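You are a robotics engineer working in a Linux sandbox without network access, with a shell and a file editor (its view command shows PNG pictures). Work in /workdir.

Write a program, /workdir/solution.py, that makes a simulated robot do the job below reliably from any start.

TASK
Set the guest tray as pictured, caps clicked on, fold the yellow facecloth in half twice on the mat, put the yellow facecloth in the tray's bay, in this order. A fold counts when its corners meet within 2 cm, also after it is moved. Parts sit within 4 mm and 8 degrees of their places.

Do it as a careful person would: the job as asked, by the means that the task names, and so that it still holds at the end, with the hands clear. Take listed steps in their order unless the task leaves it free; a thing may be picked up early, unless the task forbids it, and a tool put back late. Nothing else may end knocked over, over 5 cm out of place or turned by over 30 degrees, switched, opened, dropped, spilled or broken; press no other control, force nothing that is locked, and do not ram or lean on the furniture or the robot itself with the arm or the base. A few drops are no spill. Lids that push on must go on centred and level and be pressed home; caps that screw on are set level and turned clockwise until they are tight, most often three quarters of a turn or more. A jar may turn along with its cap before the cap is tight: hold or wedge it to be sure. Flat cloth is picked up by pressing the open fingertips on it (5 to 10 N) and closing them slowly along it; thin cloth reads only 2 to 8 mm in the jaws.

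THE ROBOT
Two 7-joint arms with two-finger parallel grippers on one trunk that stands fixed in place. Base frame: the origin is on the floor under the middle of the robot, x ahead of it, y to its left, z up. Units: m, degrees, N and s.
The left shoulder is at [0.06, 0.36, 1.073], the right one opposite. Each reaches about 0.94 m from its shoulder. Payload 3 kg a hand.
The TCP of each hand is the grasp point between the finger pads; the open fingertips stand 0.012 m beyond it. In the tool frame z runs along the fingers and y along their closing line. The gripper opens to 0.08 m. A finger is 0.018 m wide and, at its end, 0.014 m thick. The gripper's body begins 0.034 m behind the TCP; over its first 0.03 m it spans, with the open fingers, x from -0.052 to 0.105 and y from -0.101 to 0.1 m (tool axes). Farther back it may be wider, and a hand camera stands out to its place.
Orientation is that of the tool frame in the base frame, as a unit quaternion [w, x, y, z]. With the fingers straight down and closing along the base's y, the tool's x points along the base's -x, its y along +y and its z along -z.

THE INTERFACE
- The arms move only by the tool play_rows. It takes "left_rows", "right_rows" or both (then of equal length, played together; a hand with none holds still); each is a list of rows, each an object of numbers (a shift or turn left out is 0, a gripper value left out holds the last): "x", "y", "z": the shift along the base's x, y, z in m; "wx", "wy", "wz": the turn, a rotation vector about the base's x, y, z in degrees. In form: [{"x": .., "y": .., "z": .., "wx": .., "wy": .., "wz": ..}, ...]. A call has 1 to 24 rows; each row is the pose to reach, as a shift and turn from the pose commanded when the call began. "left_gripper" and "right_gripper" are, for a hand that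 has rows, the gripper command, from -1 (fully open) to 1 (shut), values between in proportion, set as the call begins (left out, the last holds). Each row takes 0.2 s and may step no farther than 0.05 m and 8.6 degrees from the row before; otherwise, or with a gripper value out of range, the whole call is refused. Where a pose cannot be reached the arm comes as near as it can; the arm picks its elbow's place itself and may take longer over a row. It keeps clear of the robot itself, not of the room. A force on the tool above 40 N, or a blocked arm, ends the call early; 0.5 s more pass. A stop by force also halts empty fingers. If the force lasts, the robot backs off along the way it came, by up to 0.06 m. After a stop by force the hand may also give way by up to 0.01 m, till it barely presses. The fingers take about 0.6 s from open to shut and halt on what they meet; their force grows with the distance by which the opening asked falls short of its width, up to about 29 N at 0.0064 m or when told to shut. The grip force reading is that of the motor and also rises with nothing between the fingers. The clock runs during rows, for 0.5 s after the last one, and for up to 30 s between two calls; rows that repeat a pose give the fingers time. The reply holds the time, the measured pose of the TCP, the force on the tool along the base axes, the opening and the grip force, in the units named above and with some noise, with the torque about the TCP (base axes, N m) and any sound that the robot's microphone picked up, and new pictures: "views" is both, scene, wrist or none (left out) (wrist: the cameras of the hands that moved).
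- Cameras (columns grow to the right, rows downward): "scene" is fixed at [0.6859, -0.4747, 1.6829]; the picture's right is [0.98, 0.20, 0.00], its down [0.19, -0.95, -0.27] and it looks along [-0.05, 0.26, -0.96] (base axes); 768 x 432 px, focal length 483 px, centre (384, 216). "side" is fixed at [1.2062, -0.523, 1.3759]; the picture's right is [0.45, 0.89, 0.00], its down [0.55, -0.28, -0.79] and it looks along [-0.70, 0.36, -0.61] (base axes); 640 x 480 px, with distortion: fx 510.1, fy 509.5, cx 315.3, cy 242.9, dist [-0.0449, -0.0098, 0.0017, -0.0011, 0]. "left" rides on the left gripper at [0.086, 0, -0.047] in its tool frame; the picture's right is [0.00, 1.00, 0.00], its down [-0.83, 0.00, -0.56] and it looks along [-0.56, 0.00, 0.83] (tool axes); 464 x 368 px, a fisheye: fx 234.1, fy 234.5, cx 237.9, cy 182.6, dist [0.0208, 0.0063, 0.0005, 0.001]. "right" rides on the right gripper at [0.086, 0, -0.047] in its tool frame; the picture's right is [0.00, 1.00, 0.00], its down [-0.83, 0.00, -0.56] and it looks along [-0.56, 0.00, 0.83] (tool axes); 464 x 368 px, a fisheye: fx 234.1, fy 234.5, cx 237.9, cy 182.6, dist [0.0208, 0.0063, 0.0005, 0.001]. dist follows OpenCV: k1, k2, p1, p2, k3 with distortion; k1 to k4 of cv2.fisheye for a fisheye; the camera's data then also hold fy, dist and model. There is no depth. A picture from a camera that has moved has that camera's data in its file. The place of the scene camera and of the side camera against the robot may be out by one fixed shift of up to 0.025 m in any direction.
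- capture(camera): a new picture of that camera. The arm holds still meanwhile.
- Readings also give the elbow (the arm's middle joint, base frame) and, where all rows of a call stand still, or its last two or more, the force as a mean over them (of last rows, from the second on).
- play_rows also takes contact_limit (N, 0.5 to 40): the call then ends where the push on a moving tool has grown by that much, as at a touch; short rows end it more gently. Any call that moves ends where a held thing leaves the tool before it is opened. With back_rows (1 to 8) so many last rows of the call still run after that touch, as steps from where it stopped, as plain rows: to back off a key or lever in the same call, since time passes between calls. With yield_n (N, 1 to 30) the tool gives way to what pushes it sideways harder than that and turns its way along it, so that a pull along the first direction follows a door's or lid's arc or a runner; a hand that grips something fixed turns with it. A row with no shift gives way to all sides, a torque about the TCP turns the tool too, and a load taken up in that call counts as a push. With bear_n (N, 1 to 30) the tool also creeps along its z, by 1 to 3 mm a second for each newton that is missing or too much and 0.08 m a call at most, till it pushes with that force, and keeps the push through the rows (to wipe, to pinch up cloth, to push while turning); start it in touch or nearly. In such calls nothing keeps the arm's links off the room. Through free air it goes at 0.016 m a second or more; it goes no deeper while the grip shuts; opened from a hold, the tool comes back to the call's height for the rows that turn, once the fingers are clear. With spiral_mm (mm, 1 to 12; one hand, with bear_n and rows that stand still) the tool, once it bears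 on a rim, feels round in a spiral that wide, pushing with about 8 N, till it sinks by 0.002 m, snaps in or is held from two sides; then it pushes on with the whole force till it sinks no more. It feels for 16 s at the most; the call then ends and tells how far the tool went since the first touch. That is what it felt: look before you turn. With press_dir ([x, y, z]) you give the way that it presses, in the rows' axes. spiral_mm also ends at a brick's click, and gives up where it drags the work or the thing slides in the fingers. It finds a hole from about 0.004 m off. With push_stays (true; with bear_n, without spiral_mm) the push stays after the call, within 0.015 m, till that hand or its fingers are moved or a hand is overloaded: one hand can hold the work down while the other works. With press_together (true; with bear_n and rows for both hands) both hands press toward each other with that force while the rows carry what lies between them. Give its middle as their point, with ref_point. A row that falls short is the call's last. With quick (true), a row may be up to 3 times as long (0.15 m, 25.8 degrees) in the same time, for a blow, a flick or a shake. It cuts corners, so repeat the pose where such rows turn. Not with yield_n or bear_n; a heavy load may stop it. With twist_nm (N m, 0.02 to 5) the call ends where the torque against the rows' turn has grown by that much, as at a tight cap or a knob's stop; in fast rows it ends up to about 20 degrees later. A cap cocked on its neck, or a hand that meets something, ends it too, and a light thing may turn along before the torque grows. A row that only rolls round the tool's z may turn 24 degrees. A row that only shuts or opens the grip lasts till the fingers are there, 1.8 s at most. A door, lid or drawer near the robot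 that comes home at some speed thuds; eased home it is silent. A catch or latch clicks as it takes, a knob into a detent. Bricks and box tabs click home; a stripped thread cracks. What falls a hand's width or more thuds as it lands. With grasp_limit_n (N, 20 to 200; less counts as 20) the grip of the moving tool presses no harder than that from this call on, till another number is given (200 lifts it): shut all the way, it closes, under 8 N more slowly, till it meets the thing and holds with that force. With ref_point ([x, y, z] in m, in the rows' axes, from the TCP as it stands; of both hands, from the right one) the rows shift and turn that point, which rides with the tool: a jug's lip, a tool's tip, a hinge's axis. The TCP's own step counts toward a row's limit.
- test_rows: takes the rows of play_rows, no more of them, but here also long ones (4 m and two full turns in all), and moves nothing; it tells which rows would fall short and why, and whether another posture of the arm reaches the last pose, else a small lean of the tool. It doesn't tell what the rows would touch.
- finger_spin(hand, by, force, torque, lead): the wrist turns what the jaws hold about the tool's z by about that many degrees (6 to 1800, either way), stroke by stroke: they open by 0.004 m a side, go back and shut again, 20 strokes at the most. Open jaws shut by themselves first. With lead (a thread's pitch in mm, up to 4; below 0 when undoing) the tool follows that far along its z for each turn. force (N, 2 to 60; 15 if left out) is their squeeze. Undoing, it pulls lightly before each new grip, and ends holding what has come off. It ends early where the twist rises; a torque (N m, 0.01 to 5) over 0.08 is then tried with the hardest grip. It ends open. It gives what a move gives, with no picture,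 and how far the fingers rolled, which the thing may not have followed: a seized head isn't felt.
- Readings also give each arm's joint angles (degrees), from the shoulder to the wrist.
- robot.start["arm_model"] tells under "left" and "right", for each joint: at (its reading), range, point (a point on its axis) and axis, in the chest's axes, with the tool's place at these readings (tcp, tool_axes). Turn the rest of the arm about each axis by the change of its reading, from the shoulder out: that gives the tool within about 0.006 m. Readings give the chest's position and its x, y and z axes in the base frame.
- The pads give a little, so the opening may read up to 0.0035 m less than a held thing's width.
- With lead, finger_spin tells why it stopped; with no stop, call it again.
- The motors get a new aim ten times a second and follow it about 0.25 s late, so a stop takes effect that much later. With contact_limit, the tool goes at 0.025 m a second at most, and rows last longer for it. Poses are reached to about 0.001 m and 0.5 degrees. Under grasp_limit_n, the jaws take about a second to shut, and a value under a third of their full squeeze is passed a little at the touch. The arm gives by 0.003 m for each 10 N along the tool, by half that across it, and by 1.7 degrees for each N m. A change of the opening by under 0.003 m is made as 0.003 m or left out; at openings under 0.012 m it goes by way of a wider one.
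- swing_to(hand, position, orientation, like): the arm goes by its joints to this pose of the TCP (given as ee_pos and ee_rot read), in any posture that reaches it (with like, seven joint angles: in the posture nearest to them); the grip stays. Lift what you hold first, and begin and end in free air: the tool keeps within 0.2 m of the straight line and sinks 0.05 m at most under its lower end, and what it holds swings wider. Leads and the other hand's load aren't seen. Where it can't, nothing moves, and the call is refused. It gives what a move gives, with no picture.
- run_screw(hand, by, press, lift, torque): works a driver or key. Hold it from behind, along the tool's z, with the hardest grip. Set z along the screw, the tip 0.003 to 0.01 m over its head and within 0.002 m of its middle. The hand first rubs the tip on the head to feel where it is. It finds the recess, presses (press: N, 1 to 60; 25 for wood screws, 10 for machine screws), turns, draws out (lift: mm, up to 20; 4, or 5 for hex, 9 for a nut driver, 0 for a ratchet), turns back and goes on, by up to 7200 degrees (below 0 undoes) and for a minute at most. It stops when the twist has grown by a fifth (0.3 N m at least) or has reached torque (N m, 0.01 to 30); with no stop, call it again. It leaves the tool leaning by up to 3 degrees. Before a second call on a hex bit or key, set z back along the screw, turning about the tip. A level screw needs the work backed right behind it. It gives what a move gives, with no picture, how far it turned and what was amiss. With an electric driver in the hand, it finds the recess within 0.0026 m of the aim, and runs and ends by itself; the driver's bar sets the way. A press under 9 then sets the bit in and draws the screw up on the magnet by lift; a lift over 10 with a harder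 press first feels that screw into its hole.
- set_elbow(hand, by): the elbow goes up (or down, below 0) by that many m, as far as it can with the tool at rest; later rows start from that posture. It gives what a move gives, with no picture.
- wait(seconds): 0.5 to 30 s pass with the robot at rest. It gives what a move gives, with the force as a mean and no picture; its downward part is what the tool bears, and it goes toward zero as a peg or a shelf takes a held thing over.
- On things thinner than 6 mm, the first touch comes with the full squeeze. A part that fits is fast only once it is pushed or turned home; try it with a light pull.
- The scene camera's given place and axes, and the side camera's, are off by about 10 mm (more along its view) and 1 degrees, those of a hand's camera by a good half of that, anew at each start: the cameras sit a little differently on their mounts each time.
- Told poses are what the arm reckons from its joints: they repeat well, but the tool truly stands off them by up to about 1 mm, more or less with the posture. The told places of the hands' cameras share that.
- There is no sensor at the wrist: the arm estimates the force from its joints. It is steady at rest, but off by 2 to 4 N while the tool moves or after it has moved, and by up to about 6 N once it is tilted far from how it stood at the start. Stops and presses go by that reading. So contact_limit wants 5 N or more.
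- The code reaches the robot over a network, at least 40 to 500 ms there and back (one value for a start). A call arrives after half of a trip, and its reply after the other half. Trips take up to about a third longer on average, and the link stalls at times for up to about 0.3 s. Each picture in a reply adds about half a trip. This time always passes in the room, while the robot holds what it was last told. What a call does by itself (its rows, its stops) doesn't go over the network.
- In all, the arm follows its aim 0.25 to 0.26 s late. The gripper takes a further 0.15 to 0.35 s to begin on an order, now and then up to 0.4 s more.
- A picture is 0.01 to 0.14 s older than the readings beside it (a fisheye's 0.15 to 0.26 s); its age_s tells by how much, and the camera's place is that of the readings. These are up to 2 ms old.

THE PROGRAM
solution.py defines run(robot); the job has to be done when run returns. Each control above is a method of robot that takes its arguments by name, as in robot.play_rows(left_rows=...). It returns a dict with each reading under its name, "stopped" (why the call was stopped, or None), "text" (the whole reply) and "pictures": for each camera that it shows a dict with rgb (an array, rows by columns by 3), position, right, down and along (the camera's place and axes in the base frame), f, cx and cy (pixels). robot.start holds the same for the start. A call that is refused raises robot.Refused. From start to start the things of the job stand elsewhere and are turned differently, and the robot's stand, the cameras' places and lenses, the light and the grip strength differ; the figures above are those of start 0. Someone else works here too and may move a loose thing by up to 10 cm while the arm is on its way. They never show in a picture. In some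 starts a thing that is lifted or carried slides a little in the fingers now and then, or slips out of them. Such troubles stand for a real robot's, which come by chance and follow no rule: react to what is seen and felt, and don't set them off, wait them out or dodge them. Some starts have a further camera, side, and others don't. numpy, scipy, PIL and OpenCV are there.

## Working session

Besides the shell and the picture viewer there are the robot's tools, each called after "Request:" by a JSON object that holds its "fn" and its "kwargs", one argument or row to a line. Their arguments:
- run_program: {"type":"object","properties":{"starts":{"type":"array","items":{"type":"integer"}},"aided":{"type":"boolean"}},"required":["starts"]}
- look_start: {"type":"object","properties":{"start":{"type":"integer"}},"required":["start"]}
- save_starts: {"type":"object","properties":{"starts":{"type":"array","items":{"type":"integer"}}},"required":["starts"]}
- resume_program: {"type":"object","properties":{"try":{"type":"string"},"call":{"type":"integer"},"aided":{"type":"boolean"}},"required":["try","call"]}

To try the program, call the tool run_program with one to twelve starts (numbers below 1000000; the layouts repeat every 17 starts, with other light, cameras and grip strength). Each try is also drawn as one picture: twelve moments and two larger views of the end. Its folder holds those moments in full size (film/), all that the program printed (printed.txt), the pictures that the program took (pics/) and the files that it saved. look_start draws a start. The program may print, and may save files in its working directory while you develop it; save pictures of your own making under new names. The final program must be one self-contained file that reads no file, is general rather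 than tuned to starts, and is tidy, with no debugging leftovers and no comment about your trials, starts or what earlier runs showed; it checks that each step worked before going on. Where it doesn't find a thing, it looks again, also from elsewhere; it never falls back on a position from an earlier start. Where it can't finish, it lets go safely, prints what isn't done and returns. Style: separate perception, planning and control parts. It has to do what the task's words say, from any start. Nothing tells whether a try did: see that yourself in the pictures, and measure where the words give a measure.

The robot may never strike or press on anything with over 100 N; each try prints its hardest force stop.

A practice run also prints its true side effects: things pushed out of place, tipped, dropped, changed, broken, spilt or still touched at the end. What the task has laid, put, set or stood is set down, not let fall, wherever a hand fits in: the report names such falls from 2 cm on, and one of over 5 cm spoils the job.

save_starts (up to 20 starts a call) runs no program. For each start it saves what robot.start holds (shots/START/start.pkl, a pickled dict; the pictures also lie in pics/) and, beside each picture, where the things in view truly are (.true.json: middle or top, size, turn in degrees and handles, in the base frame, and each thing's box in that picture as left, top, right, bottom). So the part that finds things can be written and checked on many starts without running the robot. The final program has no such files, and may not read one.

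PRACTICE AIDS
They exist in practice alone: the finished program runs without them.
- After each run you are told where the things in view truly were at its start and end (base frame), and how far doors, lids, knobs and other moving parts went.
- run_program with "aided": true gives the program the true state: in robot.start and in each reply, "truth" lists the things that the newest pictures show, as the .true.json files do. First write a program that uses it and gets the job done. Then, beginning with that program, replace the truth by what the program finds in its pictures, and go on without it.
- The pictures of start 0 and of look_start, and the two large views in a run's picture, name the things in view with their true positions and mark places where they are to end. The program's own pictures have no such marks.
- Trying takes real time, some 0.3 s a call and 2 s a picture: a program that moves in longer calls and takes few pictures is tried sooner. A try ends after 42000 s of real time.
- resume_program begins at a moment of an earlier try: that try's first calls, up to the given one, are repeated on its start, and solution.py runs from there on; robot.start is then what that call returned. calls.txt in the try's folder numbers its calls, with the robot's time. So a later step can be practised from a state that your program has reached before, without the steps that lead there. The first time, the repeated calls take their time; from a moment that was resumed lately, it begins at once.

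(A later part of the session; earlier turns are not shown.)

View /workdir/v/a.png

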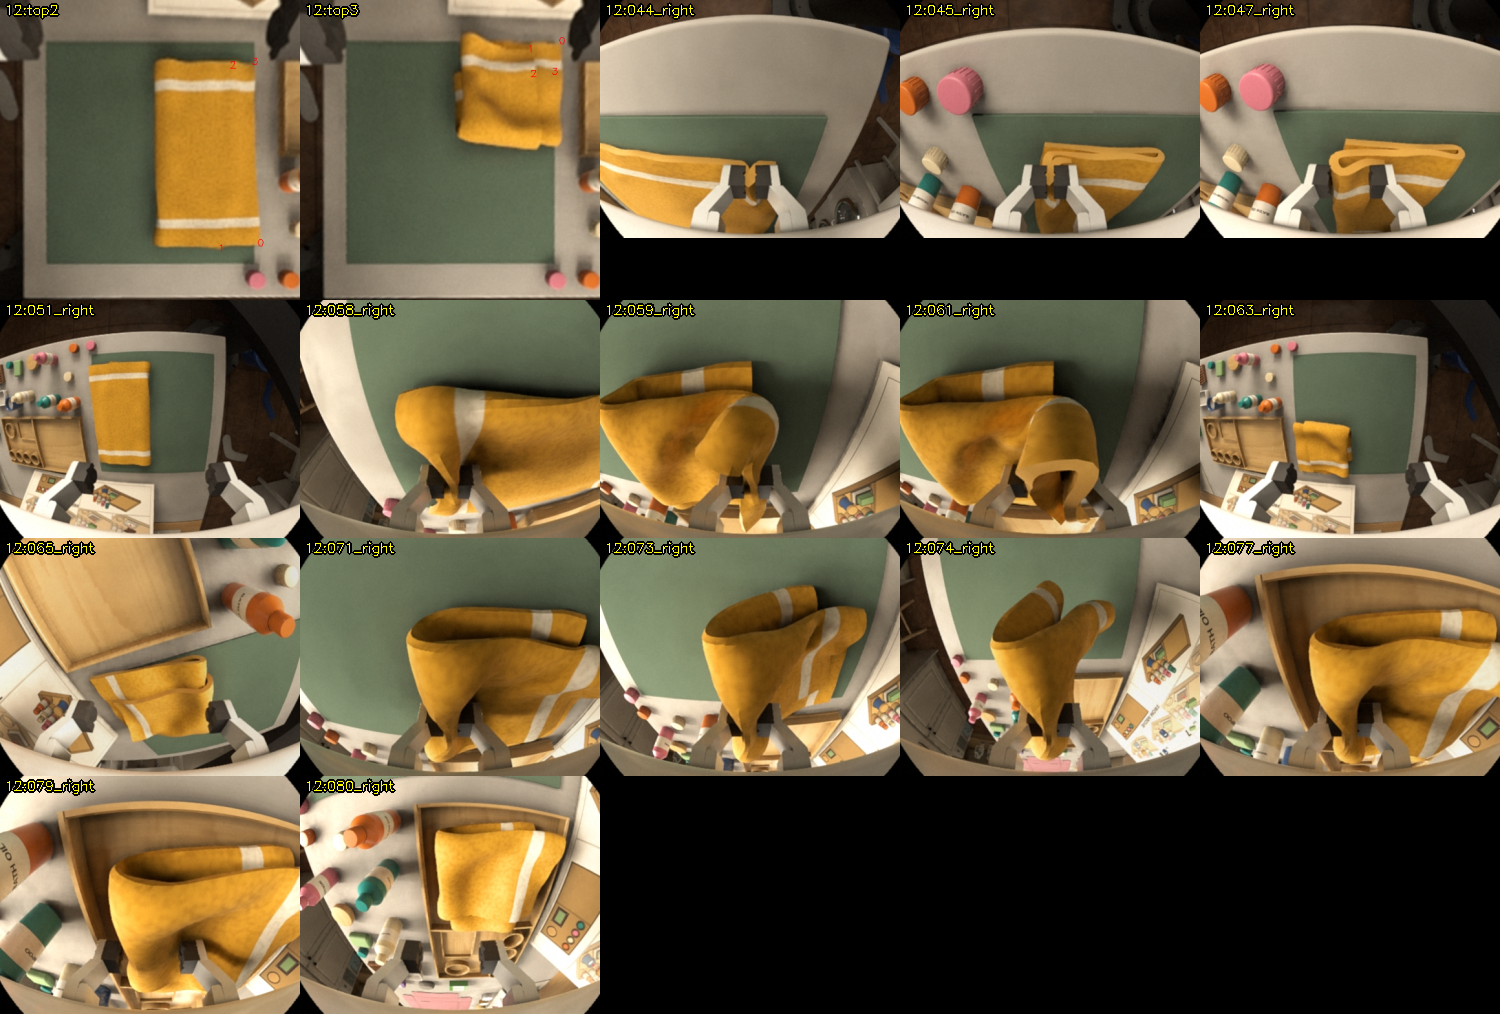

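```bash
cd /workdir; ls; echo ------; cat xlib.py; echo ------; cat cam.py; echo -----; cat tr.py; echo ----; cat mont.py
```

```text
__pycache__
cam.py
mont.py
pics
runs
shots
solution.py
start0
tr.py
v
xlib.py
------
import numpy as np, pickle, time
from scipy.spatial.transform import Rotation as Rot
def q2R(q): return Rot.from_quat([q[1],q[2],q[3],q[0]]).as_matrix()
def R2q(R):
    q=Rot.from_matrix(R).as_quat(); return [float(q[3]),float(q[0]),float(q[1]),float(q[2])]
DOWN=np.diag([-1.,1,-1])
def Rz(d): return Rot.from_euler('z',d,degrees=True).as_matrix()
def tool(yaw=0,tilt=0,tdir=None):
    """yaw: about z; tilt: fingers lean toward azimuth tdir"""
    if tdir is None: tdir=yaw
    ax=np.array([np.sin(np.radians(tdir)),-np.cos(np.radians(tdir)),0])
    return Rot.from_rotvec(ax*np.radians(tilt)).as_matrix()@Rz(yaw)@DOWN
def gval(w): return float(np.clip(1-2*w/0.08,-1,1))
class X:
    def __init__(s,robot):
        s.r=robot; s.last=robot.start; s.cmd={}; s.n=0
        for h in ('left','right'): s.sync(h)
        s.truth={}
        s.note(robot.start)
    def note(s,r):
        s.last=r
        t=r.get('truth')
        if t:
            for x in (t['things'] if isinstance(t,dict) else t): s.truth[x['name']]=x
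    def pose(s,h): return np.array(s.last[h+'_ee_pos']),q2R(s.last[h+'_ee_rot'])
    def sync(s,h): s.cmd[h]=s.pose(h)
    def rows(s,h,p,R,n):
        p0,R0=s.cmd[h]; rv=Rot.from_matrix(R@R0.T).as_rotvec(degrees=True); d=p-p0
        return [dict(zip(['x','y','z','wx','wy','wz'],map(float,np.r_[d,rv]*(i+1)/n))) for i in range(n)]
    def go(s,goals,step=0.04,astep=7,grip={},hold=0,**kw):
        goals={h:(np.array(s.cmd[h][0] if p is None else p,float),s.cmd[h][1] if R is None else R) for h,(p,R) in goals.items()}
        while True:
            n=1
            for h,(p,R) in goals.items():
                n=max(n,int(np.ceil(np.linalg.norm(p-s.cmd[h][0])/step)),int(np.ceil(Rot.from_matrix(R@s.cmd[h][1].T).magnitude()*57.3/astep)))
            a=dict(kw); m=min(n,24-hold); ends={}
            for h,(p,R) in goals.items():
                rows=s.rows(h,p,R,n)[:m]
                e=rows[-1]; ends[h]=(s.cmd[h][0]+[e['x'],e['y'],e['z']],Rot.from_rotvec([e['wx'],e['wy'],e['wz']],degrees=True).as_matrix()@s.cmd[h][1])
                a[h+'_rows']=rows+([rows[-1]]*hold if m==n else [])
                if h in grip: a[h+'_gripper']=gval(grip[h])
            if m<n: a.pop('views',None)
            r=s.r.play_rows(**a); s.note(r)
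            for h in goals:
                s.cmd[h]=ends[h]
                if r['stopped'] or 'bear_n' in kw or 'yield_n' in kw or np.linalg.norm(s.pose(h)[0]-ends[h][0])>0.008: s.sync(h)
            if r['stopped'] or m==n: return r
    def move(s,h,p=None,R=None,w=None,**kw):
        return s.go({h:(p,R)},grip={} if w is None else {h:w},**kw)
    def rel(s,h,d,**kw): return s.move(h,s.cmd[h][0]+d,**kw)
    def show(s,h,tag=''):
        r=s.last; log(tag,"t",r['clock'],h,r[h+'_ee_pos'],'F',r[h+'_force'],'w',r[h+'_gripper_width'],'gf',r[h+'_finger_force'],'q',r[h+'_joint angles'],'STOP' if r['stopped'] else '',r['stopped'] or '')
    def cap(s,c,name=None):
        r=s.r.capture(camera=c)
        if 'left_ee_pos' in r: s.note(r)
        if name: pickle.dump(r,open(name+'.pkl','wb'))
        return r
class T:
    "tray frame"
    def __init__(s,x):
        b=x.truth["tray's bay"]; s.o=np.array(b['top'][:2]+[0.74]); s.yaw=b['yaw']; s.R=Rz(s.yaw)
    def w(s,p): return s.o+s.R@np.array(p,float)
    def l(s,p): return (np.array(p,float)-s.o)@s.R
    def tool(s,yaw=0,tilt=0,tdir=None): return s.R@tool(yaw,tilt,tdir)
def corners(x,t,tag=''):
    c=x.truth['yellow facecloth']; C=np.array([t.l(p) for p in c['own_corners']])
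    print(tag,'corners',np.round(C*1000).astype(int).tolist(),'sides',[int(1000*np.linalg.norm(C[i]-C[(i+1)%4])) for i in range(4)],'open',c['lies_open']); return C
import builtins,cv2
def log(*a):
    with open('log.txt','a') as f: builtins.print(*a,file=f)
print=log
from cam import ortho
def top(x,t,h,name,yaw=0):
    "look down on the mat"
    R=t.tool(yaw,-20); cam=t.w([-0.27,-0.08,0.36])-t.R@Rz(yaw)@np.array([0.36*np.tan(np.radians(14)),0,0])
    r=x.move(h,cam-R@np.array([0.086,0,-0.047]),R,w=0.08,hold=2,views='wrist')
    xr=(-.48,-.06);yr=(-.29,.13);res=.001
    im=ortho(r['pictures'][h],t.o,t.yaw,xr,yr,0.75,res).copy()
    C=corners(x,t,name)
    for k,c in enumerate(C): cv2.putText(im,str(k),(int((c[0]-xr[0])/res)-4,int((yr[1]-c[1])/res)+4),0,.45,(255,0,0),1)
    cv2.imwrite(name+'.png',im[:,:,::-1]); pickle.dump((r['pictures'][h],t.o,t.yaw,C),open(name+'.pkl','wb'))
    return C
def wrap(a,c,per=180): return (a-c+per/2)%per-per/2+c
def pinch(x,t,h,p,yaw,w=0.04):
    R=t.tool(yaw)
    x.move(h,t.w([p[0],p[1],0.1]),R,w=w)
    x.move(h,t.w([p[0],p[1],0.035]))
    x.move(h,t.w([p[0],p[1],0.008]),contact_limit=6)
    x.move(h,w=0.0,bear_n=6,hold=6); log('pinch',h,x.last[h+'_gripper_width'],x.last[h+'_ee_pos'][2])
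def both(x,t,pl,pr,Rl=None,Rr=None,**kw): return x.go({'left':(t.w(pl),Rl),'right':(t.w(pr),Rr)},**kw)
def path(x,t,ways,**kw):
    "ways: hand -> list of (p,R) in tray frame; one row each"
    n=len(next(iter(ways.values())))
    for s in range(0,n,24):
        a=dict(kw)
        for h,w in ways.items():
            p0,R0=x.cmd[h]; rows=[]
            for p,R in w[s:s+24]:
                R=R0 if R is None else R
                rows.append(dict(zip(['x','y','z','wx','wy','wz'],map(float,np.r_[t.w(p)-p0,Rot.from_matrix(R@R0.T).as_rotvec(degrees=True)]))))
            a[h+'_rows']=rows; x.cmd[h]=(t.w(p),R)
        r=x.r.play_rows(**a); x.note(r)
        if r['stopped']:
            log('STOP',r['stopped'])
            for h in ways: x.sync(h)
    return r
def pinch2(x,t,P,w=0.03,n=6):
    x.go({h:(t.w([p[0],p[1],0.08]),R) for h,(p,R) in P.items()},grip={h:w for h in P})
    x.go({h:(t.w([p[0],p[1],0.021]),None) for h,(p,R) in P.items()},step=0.02)
    x.go({h:(None,None) for h in P},bear_n=n,hold=5)
    x.go({h:(None,None) for h in P},bear_n=n,hold=5,grip={h:0 for h in P},views='wrist')
    for h in P: log('pinch',h,x.last[h+'_gripper_width'],np.round(t.l(x.last[h+'_ee_pos'])*1000,1),x.last[h+'_force'])
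    corners(x,t,'pinched')
def pinch3(x,t,P,w=0.04,n=8,z=0.022):
    x.go({h:(t.w([p[0],p[1],0.08]),R) for h,(p,R) in P.items()},grip={h:w for h in P})
    x.go({h:(t.w([p[0],p[1],z]),None) for h,(p,R) in P.items()},step=0.02)
    x.go({h:(None,None) for h in P},bear_n=n,hold=7)
    x.go({h:(None,None) for h in P},bear_n=n,hold=7,grip={h:0 for h in P})
    x.go({h:(None,None) for h in P},hold=2,views='wrist')
    for h in P: log('pinch',h,x.last[h+'_gripper_width'],x.last[h+'_finger_force'],np.round(t.l(x.last[h+'_ee_pos'])*1000,1),x.last[h+'_force'])
    corners(x,t,'pinched')
def arc(p0,p1,z0,z1,H,n=22): return [(np.r_[(p0+(p1-p0)*(1-np.cos(u))/2)[:2],z0+(z1-z0)*u/np.pi+H*np.sin(u)],None) for u in np.linspace(0,np.pi,n)]
------
import numpy as np, cv2
def project(p,P):
    P=np.asarray(P,float); d=P-p['position']
    x=d@p['right'];y=d@p['down'];z=d@p['along']
    fy=p.get('fy',p['f'])
    if p.get('model')=='fisheye':
        r=np.hypot(x,y); t=np.arctan2(r,z); k=p['dist']
        td=t*(1+k[0]*t**2+k[1]*t**4+k[2]*t**6+k[3]*t**8); s=td/np.maximum(r,1e-9)
        u,v=x*s,y*s
    else:
        u,v=x/z,y/z
        if p.get('dist') is not None:
            k1,k2,p1,p2,k3=p['dist']; r2=u*u+v*v; s=1+k1*r2+k2*r2**2+k3*r2**3
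            u,v=u*s+2*p1*u*v+p2*(r2+2*u*u), v*s+p1*(r2+2*v*v)+2*p2*u*v
    return np.stack([p['cx']+p['f']*u,p['cy']+fy*v],-1)
def ortho(p,o,yaw,xr,yr,z,res=0.0005):
    a=np.radians(yaw); xs=np.arange(xr[0],xr[1],res); ys=np.arange(yr[1],yr[0],-res)
    X,Y=np.meshgrid(xs,ys)
    P=np.stack([o[0]+np.cos(a)*X-np.sin(a)*Y,o[1]+np.sin(a)*X+np.cos(a)*Y,X*0+z],-1)
    uv=project(p,P).astype(np.float32)
    return cv2.remap(p['rgb'],uv[...,0],uv[...,1],cv2.INTER_CUBIC)
def grid(im,xr,yr,res,step=0.05):
    im=im.copy()
    for x in np.arange(np.ceil(xr[0]/step)*step,xr[1],step):
        u=int((x-xr[0])/res); cv2.line(im,(u,0),(u,im.shape[0]),(255,0,0) ,1); cv2.putText(im,'%d'%round(x*1000),(u+2,12),0,.4,(0,0,255),1)
    for y in np.arange(np.ceil(yr[0]/step)*step,yr[1],step):
        u=int((yr[1]-y)/res); cv2.line(im,(0,u),(im.shape[1],u),(255,0,0),1); cv2.putText(im,'%d'%round(y*1000),(2,u-2),0,.4,(0,0,255),1)
    return im
-----
import pickle,json,numpy as np
def truth(i):
    d={}
    for c in ['scene','side','left','right']:
        try: t=json.load(open(f'shots/{i}/pics/000_{c}.true.json'))['things']
        except: continue
        cnt={}
        for x in t:
            n=x['name']
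            if n=='bottle cap': n='cap%s'%(x['centre'][:2],)
            d.setdefault(n,x)
    return d
if __name__=='__main__':
  for i in range(17):
    d=truth(i)
    b=d["tray's bay"]; m=d['mat']
    a=np.radians(b['yaw']); R=np.array([[np.cos(a),np.sin(a)],[-np.sin(a),np.cos(a)]])
    f=lambda p: np.round(R@(np.array(p[:2])-b['top'][:2])*1000).astype(int).tolist()
    print(i,'bay',b['top'],b['yaw'],b['size'],'mat',m['top'],f(m['top']),m['yaw'],m['size'])
    print('   ',' '.join(f"{n.split()[0][:7] if not n.startswith('cap') else 'cap'}{'-'+n.split()[1][0] if n.startswith('soap') else ''}{f(x['centre'])}" for n,x in d.items() if 'centre' in x).replace(', ',','))
    c=d['yellow facecloth']
    print('    own',[f(p)+[round(p[2]*1000-743)] for p in c['own_corners']],c['lies_open'], 'yaws',[d[k]['yaw'] for k in ['soap dish','soap rest','guest soap']],[d[k]['yaw'] for k in d if 'bottle' in k])
----
import sys,glob,cv2,numpy as np,os
# usage: mont.py run[_start] pattern[,pattern] cols width
a=sys.argv[1].split('_'); runs=sorted(glob.glob(f'runs/{int(a[0]):03d}_start'+(a[1] if len(a)>1 else '*')))
fs=[]
for run in runs:
  for p in sys.argv[2].split(','):
    fs+=sorted(glob.glob(f'{run}/pics/{p}.png') or glob.glob(f'{run}/{p}.png') or glob.glob(f'{run}/{p}.jpg'))
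cols=int(sys.argv[3]) if len(sys.argv)>3 else 4; W=int(sys.argv[4]) if len(sys.argv)>4 else 380
ims=[]
for f in fs:
    im=cv2.imread(f); s=W/im.shape[1]; im=cv2.resize(im,None,fx=s,fy=s,interpolation=cv2.INTER_AREA if s<1 else cv2.INTER_CUBIC)[:,:W]
    n=f.split('/')[1].split('start')[1]+':'+os.path.basename(f)[:-4]
    cv2.putText(im,n,(4,14),0,.45,(0,0,0),3);cv2.putText(im,n,(4,14),0,.45,(0,255,255),1); ims.append(im)
rows=[]
for i in range(0,len(ims),cols):
    r=ims[i:i+cols]; H=max(x.shape[0] for x in r); row=np.zeros((H,W*cols,3),np.uint8)
    for j,x in enumerate(r): row[:x.shape[0],j*W:j*W+x.shape[1]]=x
    rows.append(row)
cv2.imwrite('v/a.png',np.vstack(rows)); print(len(fs))
```

```bash
cd /workdir; cat solution.py; ls runs; ls shots/0 shots/0/pics; cat shots/0/pics/000_scene.true.json | head -c 6000
```

```text
import sys,os; sys.path.insert(0,'/workdir')
from xlib import *
def run(robot):
    x=X(robot); x.cap('scene'); t=T(x); C=corners(x,t); R=t.tool(90)
    pinch3(x,t,{'left':(C[3]+[0.018,-0.008,0],R),'right':(C[0]+[0.018,0.008,0],R)})
    W={}
    for h,a,b,s in (('left',3,2,-1),('right',0,1,1)):
        W[h]=arc(C[a]+[0.018,0.008*s,0],C[b]+[-0.012,0.008*s,0],0.02,0.03,0.09)
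    path(x,t,W,views='wrist'); corners(x,t,'folded')
    x.go({'left':(None,None),'right':(None,None)},hold=4,grip={'left':0.025,'right':0.025},views='wrist'); corners(x,t,'open')
    x.go({h:(x.cmd[h][0]+[0,0,0.1],None) for h in W})
    x.move('left',t.w([-0.55,0.15,0.25]))
    C=top(x,t,'right','top2',90)
    a=(C[0]+C[1])/2; b=(C[2]+C[3])/2; e=(b-a)/np.linalg.norm(b-a); e[2]=0; n=np.array([-e[1],e[0],0]); yaw=np.degrees(np.arctan2(e[1],e[0]))-90
    pinch3(x,t,{'right':(a+0.058*n+0.016*e,t.tool(yaw))},z=0.028)
    path(x,t,{'right':arc(a+0.058*n+0.016*e,b+0.058*n-0.012*e,0.022,0.04,0.085)},views='wrist'); corners(x,t,'folded2')
    x.move('right',w=0.03,hold=4,views='wrist'); corners(x,t,'open'); x.rel('right',[0,0,0.1])
    C=top(x,t,'right','top3',90)
    m=C.mean(0); sp=m-0.118*e+0.06*n
    x.move('right',t.w([sp[0]+0.1,sp[1]+0.05,0.1]),t.tool(180-20),views='wrist')
    pinch3(x,t,{'right':(sp+0.02*e,t.tool(yaw))},w=0.06,n=10,z=0.035)
    x.rel('right',[0,0,0.06],step=0.02,views='wrist'); corners(x,t,'lift')
    x.rel('right',[0,0,0.1],step=0.02,views='wrist'); corners(x,t,'lift'); x.cap('side')
    x.move('right',t.w([0,0.06,0.17]),t.tool(0),step=0.02,hold=3); corners(x,t,'over')
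    path(x,t,{'right':[([0,0.06-0.11*s,0.14-0.11*s],None) for s in np.linspace(0,1,12)]},views='wrist'); corners(x,t,'laid')
    x.move('right',w=0.04,hold=4,views='wrist'); x.rel('right',[0,0,0.1],views='wrist'); corners(x,t,'end');x.cap('side')
002_start0
003_start13
004_start13
005_start12
005_start13
005_start16
005_start9
006_start2
006_start5
007_start10
007_start4
008_start12
009_start12
010_start12
shots/0:
pics
start.pkl

shots/0/pics:
000_left.json
000_left.png
000_left.true.json
000_right.json
000_right.png
000_right.true.json
000_scene.json
000_scene.png
000_scene.true.json
000_side.json
000_side.png
000_side.true.json
{"time_s": 0.0, "things": [{"name": "soap dish", "centre": [0.908, -0.235, 0.749], "size": [0.07, 0.05, 0.019], "yaw": -1.0, "tilt": 0, "foot_top_z": [0.74, 0.759], "box": [508, 228, 550, 261]}, {"name": "soap rest", "centre": [0.868, -0.304, 0.746], "size": [0.062, 0.042, 0.012], "yaw": 9.0, "tilt": 0, "foot_top_z": [0.74, 0.752], "box": [486, 264, 520, 288]}, {"name": "guest soap", "centre": [0.785, -0.288, 0.749], "size": [0.05, 0.032, 0.018], "yaw": 75.0, "tilt": 0, "foot_top_z": [0.74, 0.758], "box": [449, 244, 474, 273]}, {"name": "cotton pot", "centre": [0.824, -0.214, 0.763], "size": [0.044, 0.044, 0.046], "yaw": -2.0, "tilt": 0, "foot_top_z": [0.74, 0.786], "box": [476, 210, 503, 238]}, {"name": "pot lid", "centre": [0.716, -0.33, 0.749], "size": [0.046, 0.046, 0.018], "yaw": -91.0, "tilt": 0, "foot_top_z": [0.74, 0.758], "box": [410, 260, 435, 285]}, {"name": "shampoo bottle", "centre": [0.661, -0.209, 0.78], "size": [0.03, 0.03, 0.08], "yaw": 4.0, "tilt": 0, "foot_top_z": [0.74, 0.82], "box": [398, 192, 415, 215]}, {"name": "lotion bottle", "centre": [0.709, -0.258, 0.78], "size": [0.03, 0.03, 0.08], "yaw": 7.0, "tilt": 0, "foot_top_z":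 [0.74, 0.82], "box": [418, 222, 436, 244]}, {"name": "shower gel bottle", "centre": [0.71, -0.208, 0.78], "size": [0.03, 0.03, 0.08], "yaw": 11.0, "tilt": 0, "foot_top_z": [0.74, 0.82], "box": [423, 196, 441, 219]}, {"name": "bath oil bottle", "centre": [0.597, -0.219, 0.78], "size": [0.03, 0.03, 0.08], "yaw": -13.0, "tilt": 0, "foot_top_z": [0.74, 0.82], "box": [365, 190, 381, 214]}, {"name": "bottle cap", "centre": [0.565, -0.337, 0.748], "size": [0.024, 0.024, 0.017], "yaw": 169.0, "tilt": 0, "foot_top_z": [0.74, 0.757], "box": [338, 253, 351, 267]}, {"name": "bottle cap", "centre": [0.66, -0.311, 0.748], "size": [0.024, 0.024, 0.017], "yaw": 43.0, "tilt": 0, "foot_top_z": [0.74, 0.757], "box": [389, 250, 402, 264]}, {"name": "bottle cap", "centre": [0.614, -0.274, 0.748], "size": [0.024, 0.024, 0.017], "yaw": -103.0, "tilt": 0, "foot_top_z": [0.74, 0.757], "box": [370, 227, 382, 241]}, {"name": "bottle cap", "centre": [0.665, -0.265, 0.748], "size": [0.024, 0.024, 0.017], "yaw": 0.0, "tilt": 0, "foot_top_z": [0.74, 0.757], "box": [396, 228, 409, 242]}, {"name": "yellow facecloth", "centre": [0.431, -0.164, 0.771], "corners": [[0.484, -0.079, 0.812], [0.349, -0.158, 0.754], [0.386, -0.255, 0.753], [0.514, -0.118, 0.78]], "top_z": 0.812, "own_corners": [[0.386, -0.255, 0.753], [0.436, -0.189, 0.746], [0.484, -0.079, 0.812], [0.371, -0.232, 0.766]], "lies_open": 0.22, "box": [257, 117, 344, 202]}, {"name": "mat", "top": [0.415, -0.164, 0.743], "size": [0.296, 0.316], "yaw": 0.0}, {"name": "tray's bay", "top": [0.685, -0.084, 0.748], "size": [0.16, 0.16], "yaw": 0.0}]}
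```

View /workdir/start0/pics/000_scene.png

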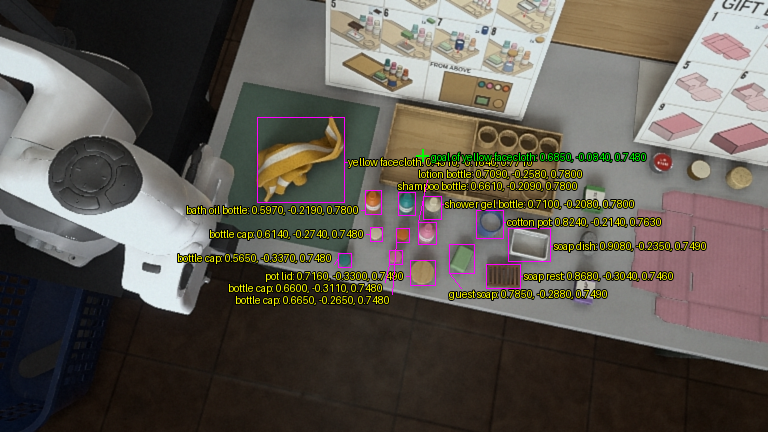

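View /workdir/start0/pics/000_side.png

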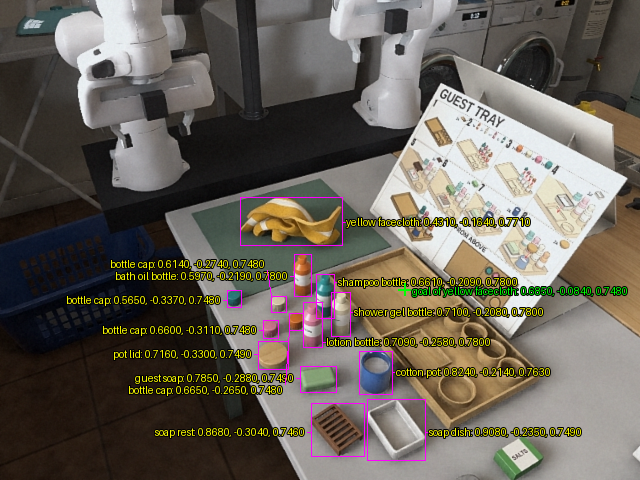

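```bash
cd /workdir; python tr.py; ls v; ls runs/002_start0 runs/002_start0/pics runs/003_start13 runs/003_start13/pics runs/004_start13 runs/004_start13/pics
```

```text
0 bay [0.685, -0.084, 0.748] 0.0 [0.16, 0.16] mat [0.415, -0.164, 0.743] [-270, -80] 0.0 [0.296, 0.316]
    soap-d[223,-151] soap-r[183,-220] guest[100,-204] cotton[139,-130] pot[31,-246] shampoo[-24,-125] lotion[24,-174] shower[25,-124] bath[-88,-135] cap[-120,-253] cap[-25,-227] cap[-71,-190] cap[-20,-181] yellow[-254,-80]
    own [[-299, -171, 10], [-249, -105, 3], [-201, 5, 69], [-314, -148, 23]] 0.22 yaws [-1.0, 9.0, 75.0] [4.0, 7.0, 11.0, -13.0]
1 bay [0.685, -0.034, 0.748] 0.0 [0.16, 0.16] mat [0.415, -0.114, 0.743] [-270, -80] 0.0 [0.296, 0.316]
    soap-d[231,-138] soap-r[249,-222] guest[170,-227] cotton[152,-158] pot[75,-204] shampoo[-23,-131] lotion[32,-133] shower[81,-126] bath[-75,-149] cap[-74,-202] cap[-73,-255] cap[-24,-229] cap[-9,-182] yellow[-301,-60]
    own [[-375, -139, 9], [-305, -93, 3], [-211, 26, 21], [-375, -97, 24]] 0.23 yaws [-9.0, -64.0, 109.0] [179.0, 4.0, -1.0, -10.0]
2 bay [0.685, -0.084, 0.748] 0.0 [0.16, 0.16] mat [0.415, -0.164, 0.743] [-270, -80] 0.0 [0.296, 0.316]
    soap-d[248,-128] soap-r[238,-247] guest[161,-207] cotton[145,-133] pot[71,-249] shampoo[13,-128] lotion[46,-181] shower[61,-130] bath[-75,-127] cap[-83,-264] cap[11,-258] cap[-55,-192] cap[-3,-202] yellow[-228,-42]
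    own [[-291, -117, 10], [-228, -60, 3], [-86, -50, 23], [-309, -89, 18]] 0.31 yaws [1.0, 133.0, 87.0] [-1.0, 115.0, -3.0, 8.0]
3 bay [0.708, -0.26, 0.748] -45.0 [0.16, 0.16] mat [0.46, -0.126, 0.743] [-270, -81] -45.0 [0.296, 0.316]
    soap-d[240,-131] soap-r[257,-216] guest[156,-213] cotton[125,-135] pot[82,-214] shampoo[-47,-148] lotion[88,-272] shower[27,-144] bath[-104,-129] cap[30,-259] cap[-2,-213] cap[-52,-209] cap[-107,-253] yellow[-277,-30]
    own [[-317, -123, 9], [-272, -53, 3], [-139, -1, 14], [-342, -88, 23]] 0.29 yaws [-44.0, -69.0, -111.0] [-26.0, 15.0, 12.0, 112.0]
4 bay [0.685, -0.034, 0.748] 0.0 [0.16, 0.16] mat [0.415, -0.114, 0.743] [-270, -80] 0.0 [0.296, 0.316]
    soap-d[230,-140] soap-r[223,-225] guest[152,-214] cotton[83,-134] pot[52,-203] shampoo[-40,-122] lotion[-113,-264] shower[-81,-182] bath[-103,-122] cap[13,-132] cap[-17,-215] cap[72,-272] cap[28,-262] yellow[-281,-45]
    own [[-316, -138, 9], [-273, -69, 3], [-144, -6, 17], [-343, -108, 22]] 0.29 yaws [0.0, 119.0, 80.0] [2.0, 113.0, -120.0, -2.0]
5 bay [0.685, -0.084, 0.748] 0.0 [0.16, 0.16] mat [0.415, -0.164, 0.743] [-270, -80] 0.0 [0.296, 0.316]
    soap-d[243,-153] soap-r[235,-241] guest[131,-247] cotton[143,-136] pot[64,-201] shampoo[-78,-178] lotion[4,-192] shower[16,-129] bath[-75,-246] cap[51,-269] cap[-18,-269] cap[-59,-120] cap[131,-197] yellow[-284,-94]
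    own [[-311, -189, 9], [-277, -115, 3], [-158, -63, 40], [-339, -162, 15]] 0.28 yaws [-3.0, 112.0, -179.0] [10.0, -13.0, -26.0, -73.0]
6 bay [0.708, -0.26, 0.748] -45.0 [0.16, 0.16] mat [0.46, -0.126, 0.743] [-270, -81] -45.0 [0.296, 0.316]
    soap-d[245,-146] soap-r[228,-214] guest[152,-250] cotton[88,-186] pot[64,-248] shampoo[-71,-125] lotion[-59,-242] shower[148,-136] bath[-10,-127] cap[-146,-272] cap[14,-231] cap[-53,-179] cap[83,-133] yellow[-234,-46]
    own [[-297, -124, 10], [-235, -67, 3], [-84, -37, 24], [-313, -97, 27]] 0.3 yaws [-50.0, -50.0, -153.0] [-43.0, 110.0, 113.0, -127.0]
7 bay [0.685, -0.034, 0.748] 0.0 [0.16, 0.16] mat [0.415, -0.114, 0.743] [-270, -80] 0.0 [0.296, 0.316]
    soap-d[242,-152] soap-r[233,-222] guest[146,-244] cotton[145,-160] pot[57,-198] shampoo[-40,-132] lotion[49,-125] shower[228,-284] bath[-98,-166] cap[-48,-199] cap[57,-267] cap[-129,-254] cap[1,-229] yellow[-269,-93]
    own [[-294, -190, 11], [-261, -114, 3], [-138, -45, 31], [-322, -167, 14]] 0.3 yaws [8.0, -8.0, 89.0] [20.0, 1.0, 134.0, -5.0]
8 bay [0.685, 0.016, 0.748] 0.0 [0.16, 0.16] mat [0.415, -0.064, 0.743] [-270, -80] 0.0 [0.296, 0.316]
    soap-d[222,-150] soap-r[223,-240] guest[146,-241] cotton[119,-136] pot[47,-189] shampoo[-40,-129] lotion[57,-124] shower[56,-258] bath[-90,-119] cap[-102,-259] cap[-17,-194] cap[-101,-186] cap[-15,-248] yellow[-299,-57]
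    own [[-385, -108, 9], [-307, -77, 3], [-164, -111, 21], [-390, -76, 16]] 0.31 yaws [-1.0, -84.0, 119.0] [8.0, 13.0, -7.0, 1.0]
9 bay [0.778, -0.19, 0.748] -45.0 [0.16, 0.16] mat [0.531, -0.056, 0.743] [-269, -80] -45.0 [0.296, 0.316]
    soap-d[221,-163] soap-r[250,-240] guest[135,-209] cotton[138,-128] pot[60,-213] shampoo[-49,-127] lotion[-8,-226] shower[6,-118] bath[1,-171] cap[-70,-210] cap[-88,-273] cap[-30,-276] cap[132,-267] yellow[-308,-117]
    own [[-346, -207, 12], [-301, -139, 3], [-168, -76, 15], [-368, -188, 16]] 0.32 yaws [-41.0, -25.0, 52.0] [-59.0, -114.0, -42.0, -54.0]
10 bay [0.708, -0.26, 0.748] -45.0 [0.16, 0.16] mat [0.46, -0.126, 0.743] [-270, -81] -45.0 [0.296, 0.316]
    soap-d[252,-144] soap-r[219,-218] guest[150,-232] cotton[147,-147] pot[53,-196] shampoo[81,-134] lotion[-13,-155] shower[-23,-235] bath[-95,-168] cap[-80,-218] cap[-71,-274] cap[76,-252] cap[-115,-274] yellow[-295,-23]
    own [[-365, -91, 10], [-301, -45, 3], [-163, -57, 23], [-371, -57, 12]] 0.27 yaws [-28.0, -51.0, 49.0] [-172.0, 161.0, 56.0, -43.0]
11 bay [0.778, -0.19, 0.748] -45.0 [0.16, 0.16] mat [0.531, -0.056, 0.743] [-269, -80] -45.0 [0.296, 0.316]
    soap-d[239,-136] soap-r[238,-211] guest[122,-256] cotton[147,-178] pot[34,-233] shampoo[-33,-127] lotion[312,-284] shower[-42,-254] bath[-92,-119] cap[76,-163] cap[-51,-197] cap[-120,-255] cap[13,-123] yellow[-267,-49]
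    own [[-354, -100, 10], [-273, -71, 3], [-148, -107, 36], [-354, -63, 14]] 0.27 yaws [-37.0, -47.0, 61.0] [-45.0, 15.0, -176.0, -49.0]
12 bay [0.778, -0.19, 0.748] -45.0 [0.16, 0.16] mat [0.531, -0.056, 0.743] [-269, -80] -45.0 [0.296, 0.316]
    soap-d[250,-151] soap-r[251,-231] guest[138,-237] cotton[156,-132] pot[69,-244] shampoo[-8,-132] lotion[-5,-240] shower[92,-148] bath[-69,-122] cap[187,-255] cap[-122,-260] cap[-57,-189] cap[-74,-260] yellow[-284,-35]
    own [[-354, -105, 10], [-286, -57, 3], [-139, -47, 6], [-364, -80, 23]] 0.31 yaws [-42.0, 59.0, 44.0] [-71.0, -52.0, -112.0, -51.0]
13 bay [0.778, -0.19, 0.748] -45.0 [0.16, 0.16] mat [0.531, -0.056, 0.743] [-269, -80] -45.0 [0.296, 0.316]
    soap-d[259,-134] soap-r[267,-203] guest[146,-219] cotton[155,-135] pot[47,-156] shampoo[-51,-136] lotion[315,-287] shower[-74,-218] bath[-123,-276] cap[-31,-273] cap[-15,-221] cap[91,-272] cap[34,-243] yellow[-263,-116]
    own [[-330, -190, 14], [-265, -139, 3], [-114, -120, 14], [-341, -161, 22]] 0.3 yaws [-54.0, -49.0, 145.0] [-51.0, 112.0, -10.0, -167.0]
14 bay [0.685, -0.034, 0.748] 0.0 [0.16, 0.16] mat [0.415, -0.114, 0.743] [-270, -80] 0.0 [0.296, 0.316]
    soap-d[237,-145] soap-r[205,-243] guest[136,-225] cotton[148,-144] pot[72,-225] shampoo[-36,-127] lotion[30,-130] shower[84,-136] bath[-84,-178] cap[3,-274] cap[5,-230] cap[-64,-231] cap[-3,-177] yellow[-284,-118]
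    own [[-353, -192, 14], [-286, -142, 3], [-141, -131, 16], [-362, -159, 18]] 0.29 yaws [-9.0, -49.0, 91.0] [-6.0, 2.0, 2.0, 106.0]
15 bay [0.685, -0.084, 0.748] 0.0 [0.16, 0.16] mat [0.415, -0.164, 0.743] [-270, -80] 0.0 [0.296, 0.316]
    soap-d[252,-150] soap-r[222,-227] guest[139,-243] cotton[139,-129] pot[67,-237] shampoo[-143,-267] lotion[23,-163] shower[76,-163] bath[-91,-121] cap[-89,-247] cap[-39,-249] cap[-78,-201] cap[-32,-189] yellow[-257,-103]
    own [[-312, -186, 13], [-254, -128, 3], [-111, -84, 11], [-326, -162, 26]] 0.3 yaws [6.0, -4.0, 63.0] [-165.0, 25.0, 3.0, -2.0]
16 bay [0.778, -0.19, 0.748] -45.0 [0.16, 0.16] mat [0.531, -0.056, 0.743] [-269, -80] -45.0 [0.296, 0.316]
    soap-d[225,-136] soap-r[202,-209] guest[122,-213] cotton[115,-135] pot[17,-188] shampoo[-33,-127] lotion[28,-119] shower[216,-278] bath[-100,-153] cap[65,-245] cap[-46,-196] cap[-37,-251] cap[-201,-267] yellow[-298,-94]
    own [[-348, -184, 12], [-294, -119, 3], [-152, -69, 25], [-366, -155, 23]] 0.3 yaws [-54.0, -47.0, 39.0] [-45.0, -48.0, 77.0, -58.0]
a.png
scenes0.png
scenes1.png
scenes2.png
runs/002_start0:
a.pkl
b.pkl
c.pkl
calls.txt
d.pkl
e.pkl
film
film.png
pics
printed.txt
solution.py

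runs/002_start0/pics:
000_left.json
000_left.png
000_right.json
000_right.png
000_scene.json
000_scene.png
000_side.json
000_side.png
002_right.json
002_right.png
005_right.json
005_right.png
007_right.json
007_right.png
014_right.json
014_right.png
016_right.json
016_right.png
021_scene.json
021_scene.png
024_scene.json
024_scene.png

runs/003_start13:
calls.txt
film
film.png
pics
printed.txt
solution.py

runs/003_start13/pics:
000_left.json
000_left.png
000_right.json
000_right.png
000_scene.json
000_scene.png
000_side.json
000_side.png
001_left.json
001_left.png
001_right.json
001_right.png
002_right.json
002_right.png
006_right.json
006_right.png
008_left.json
008_left.png
010_left.json
010_left.png
012_left.json
012_left.png
012_right.json
012_right.png
012_scene.json
012_scene.png
013_left.json
013_left.png
013_right.json
013_right.png
013_scene.json
013_scene.png
014_left.json
014_left.png
014_right.json
014_right.png
014_scene.json
014_scene.png
015_side.json
015_side.png

runs/004_start13:
calls.txt
film
film.png
pics
printed.txt
solution.py

runs/004_start13/pics:
006_right.json
006_right.png
008_side.json
008_side.png
010_right.json
010_right.png
012_right.json
012_right.png
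013_side.json
013_side.png
014_scene.json
014_scene.png
015_left.json
015_left.png
016_left.json
016_left.png
022_right.json
022_right.png
022_scene.json
022_scene.png
023_side.json
023_side.png
025_right.json
025_right.png
025_scene.json
025_scene.png
026_side.json
026_side.png
```

```bash
cd /workdir; python mont.py 2 '*_right' 3 464
```

```text
6
```

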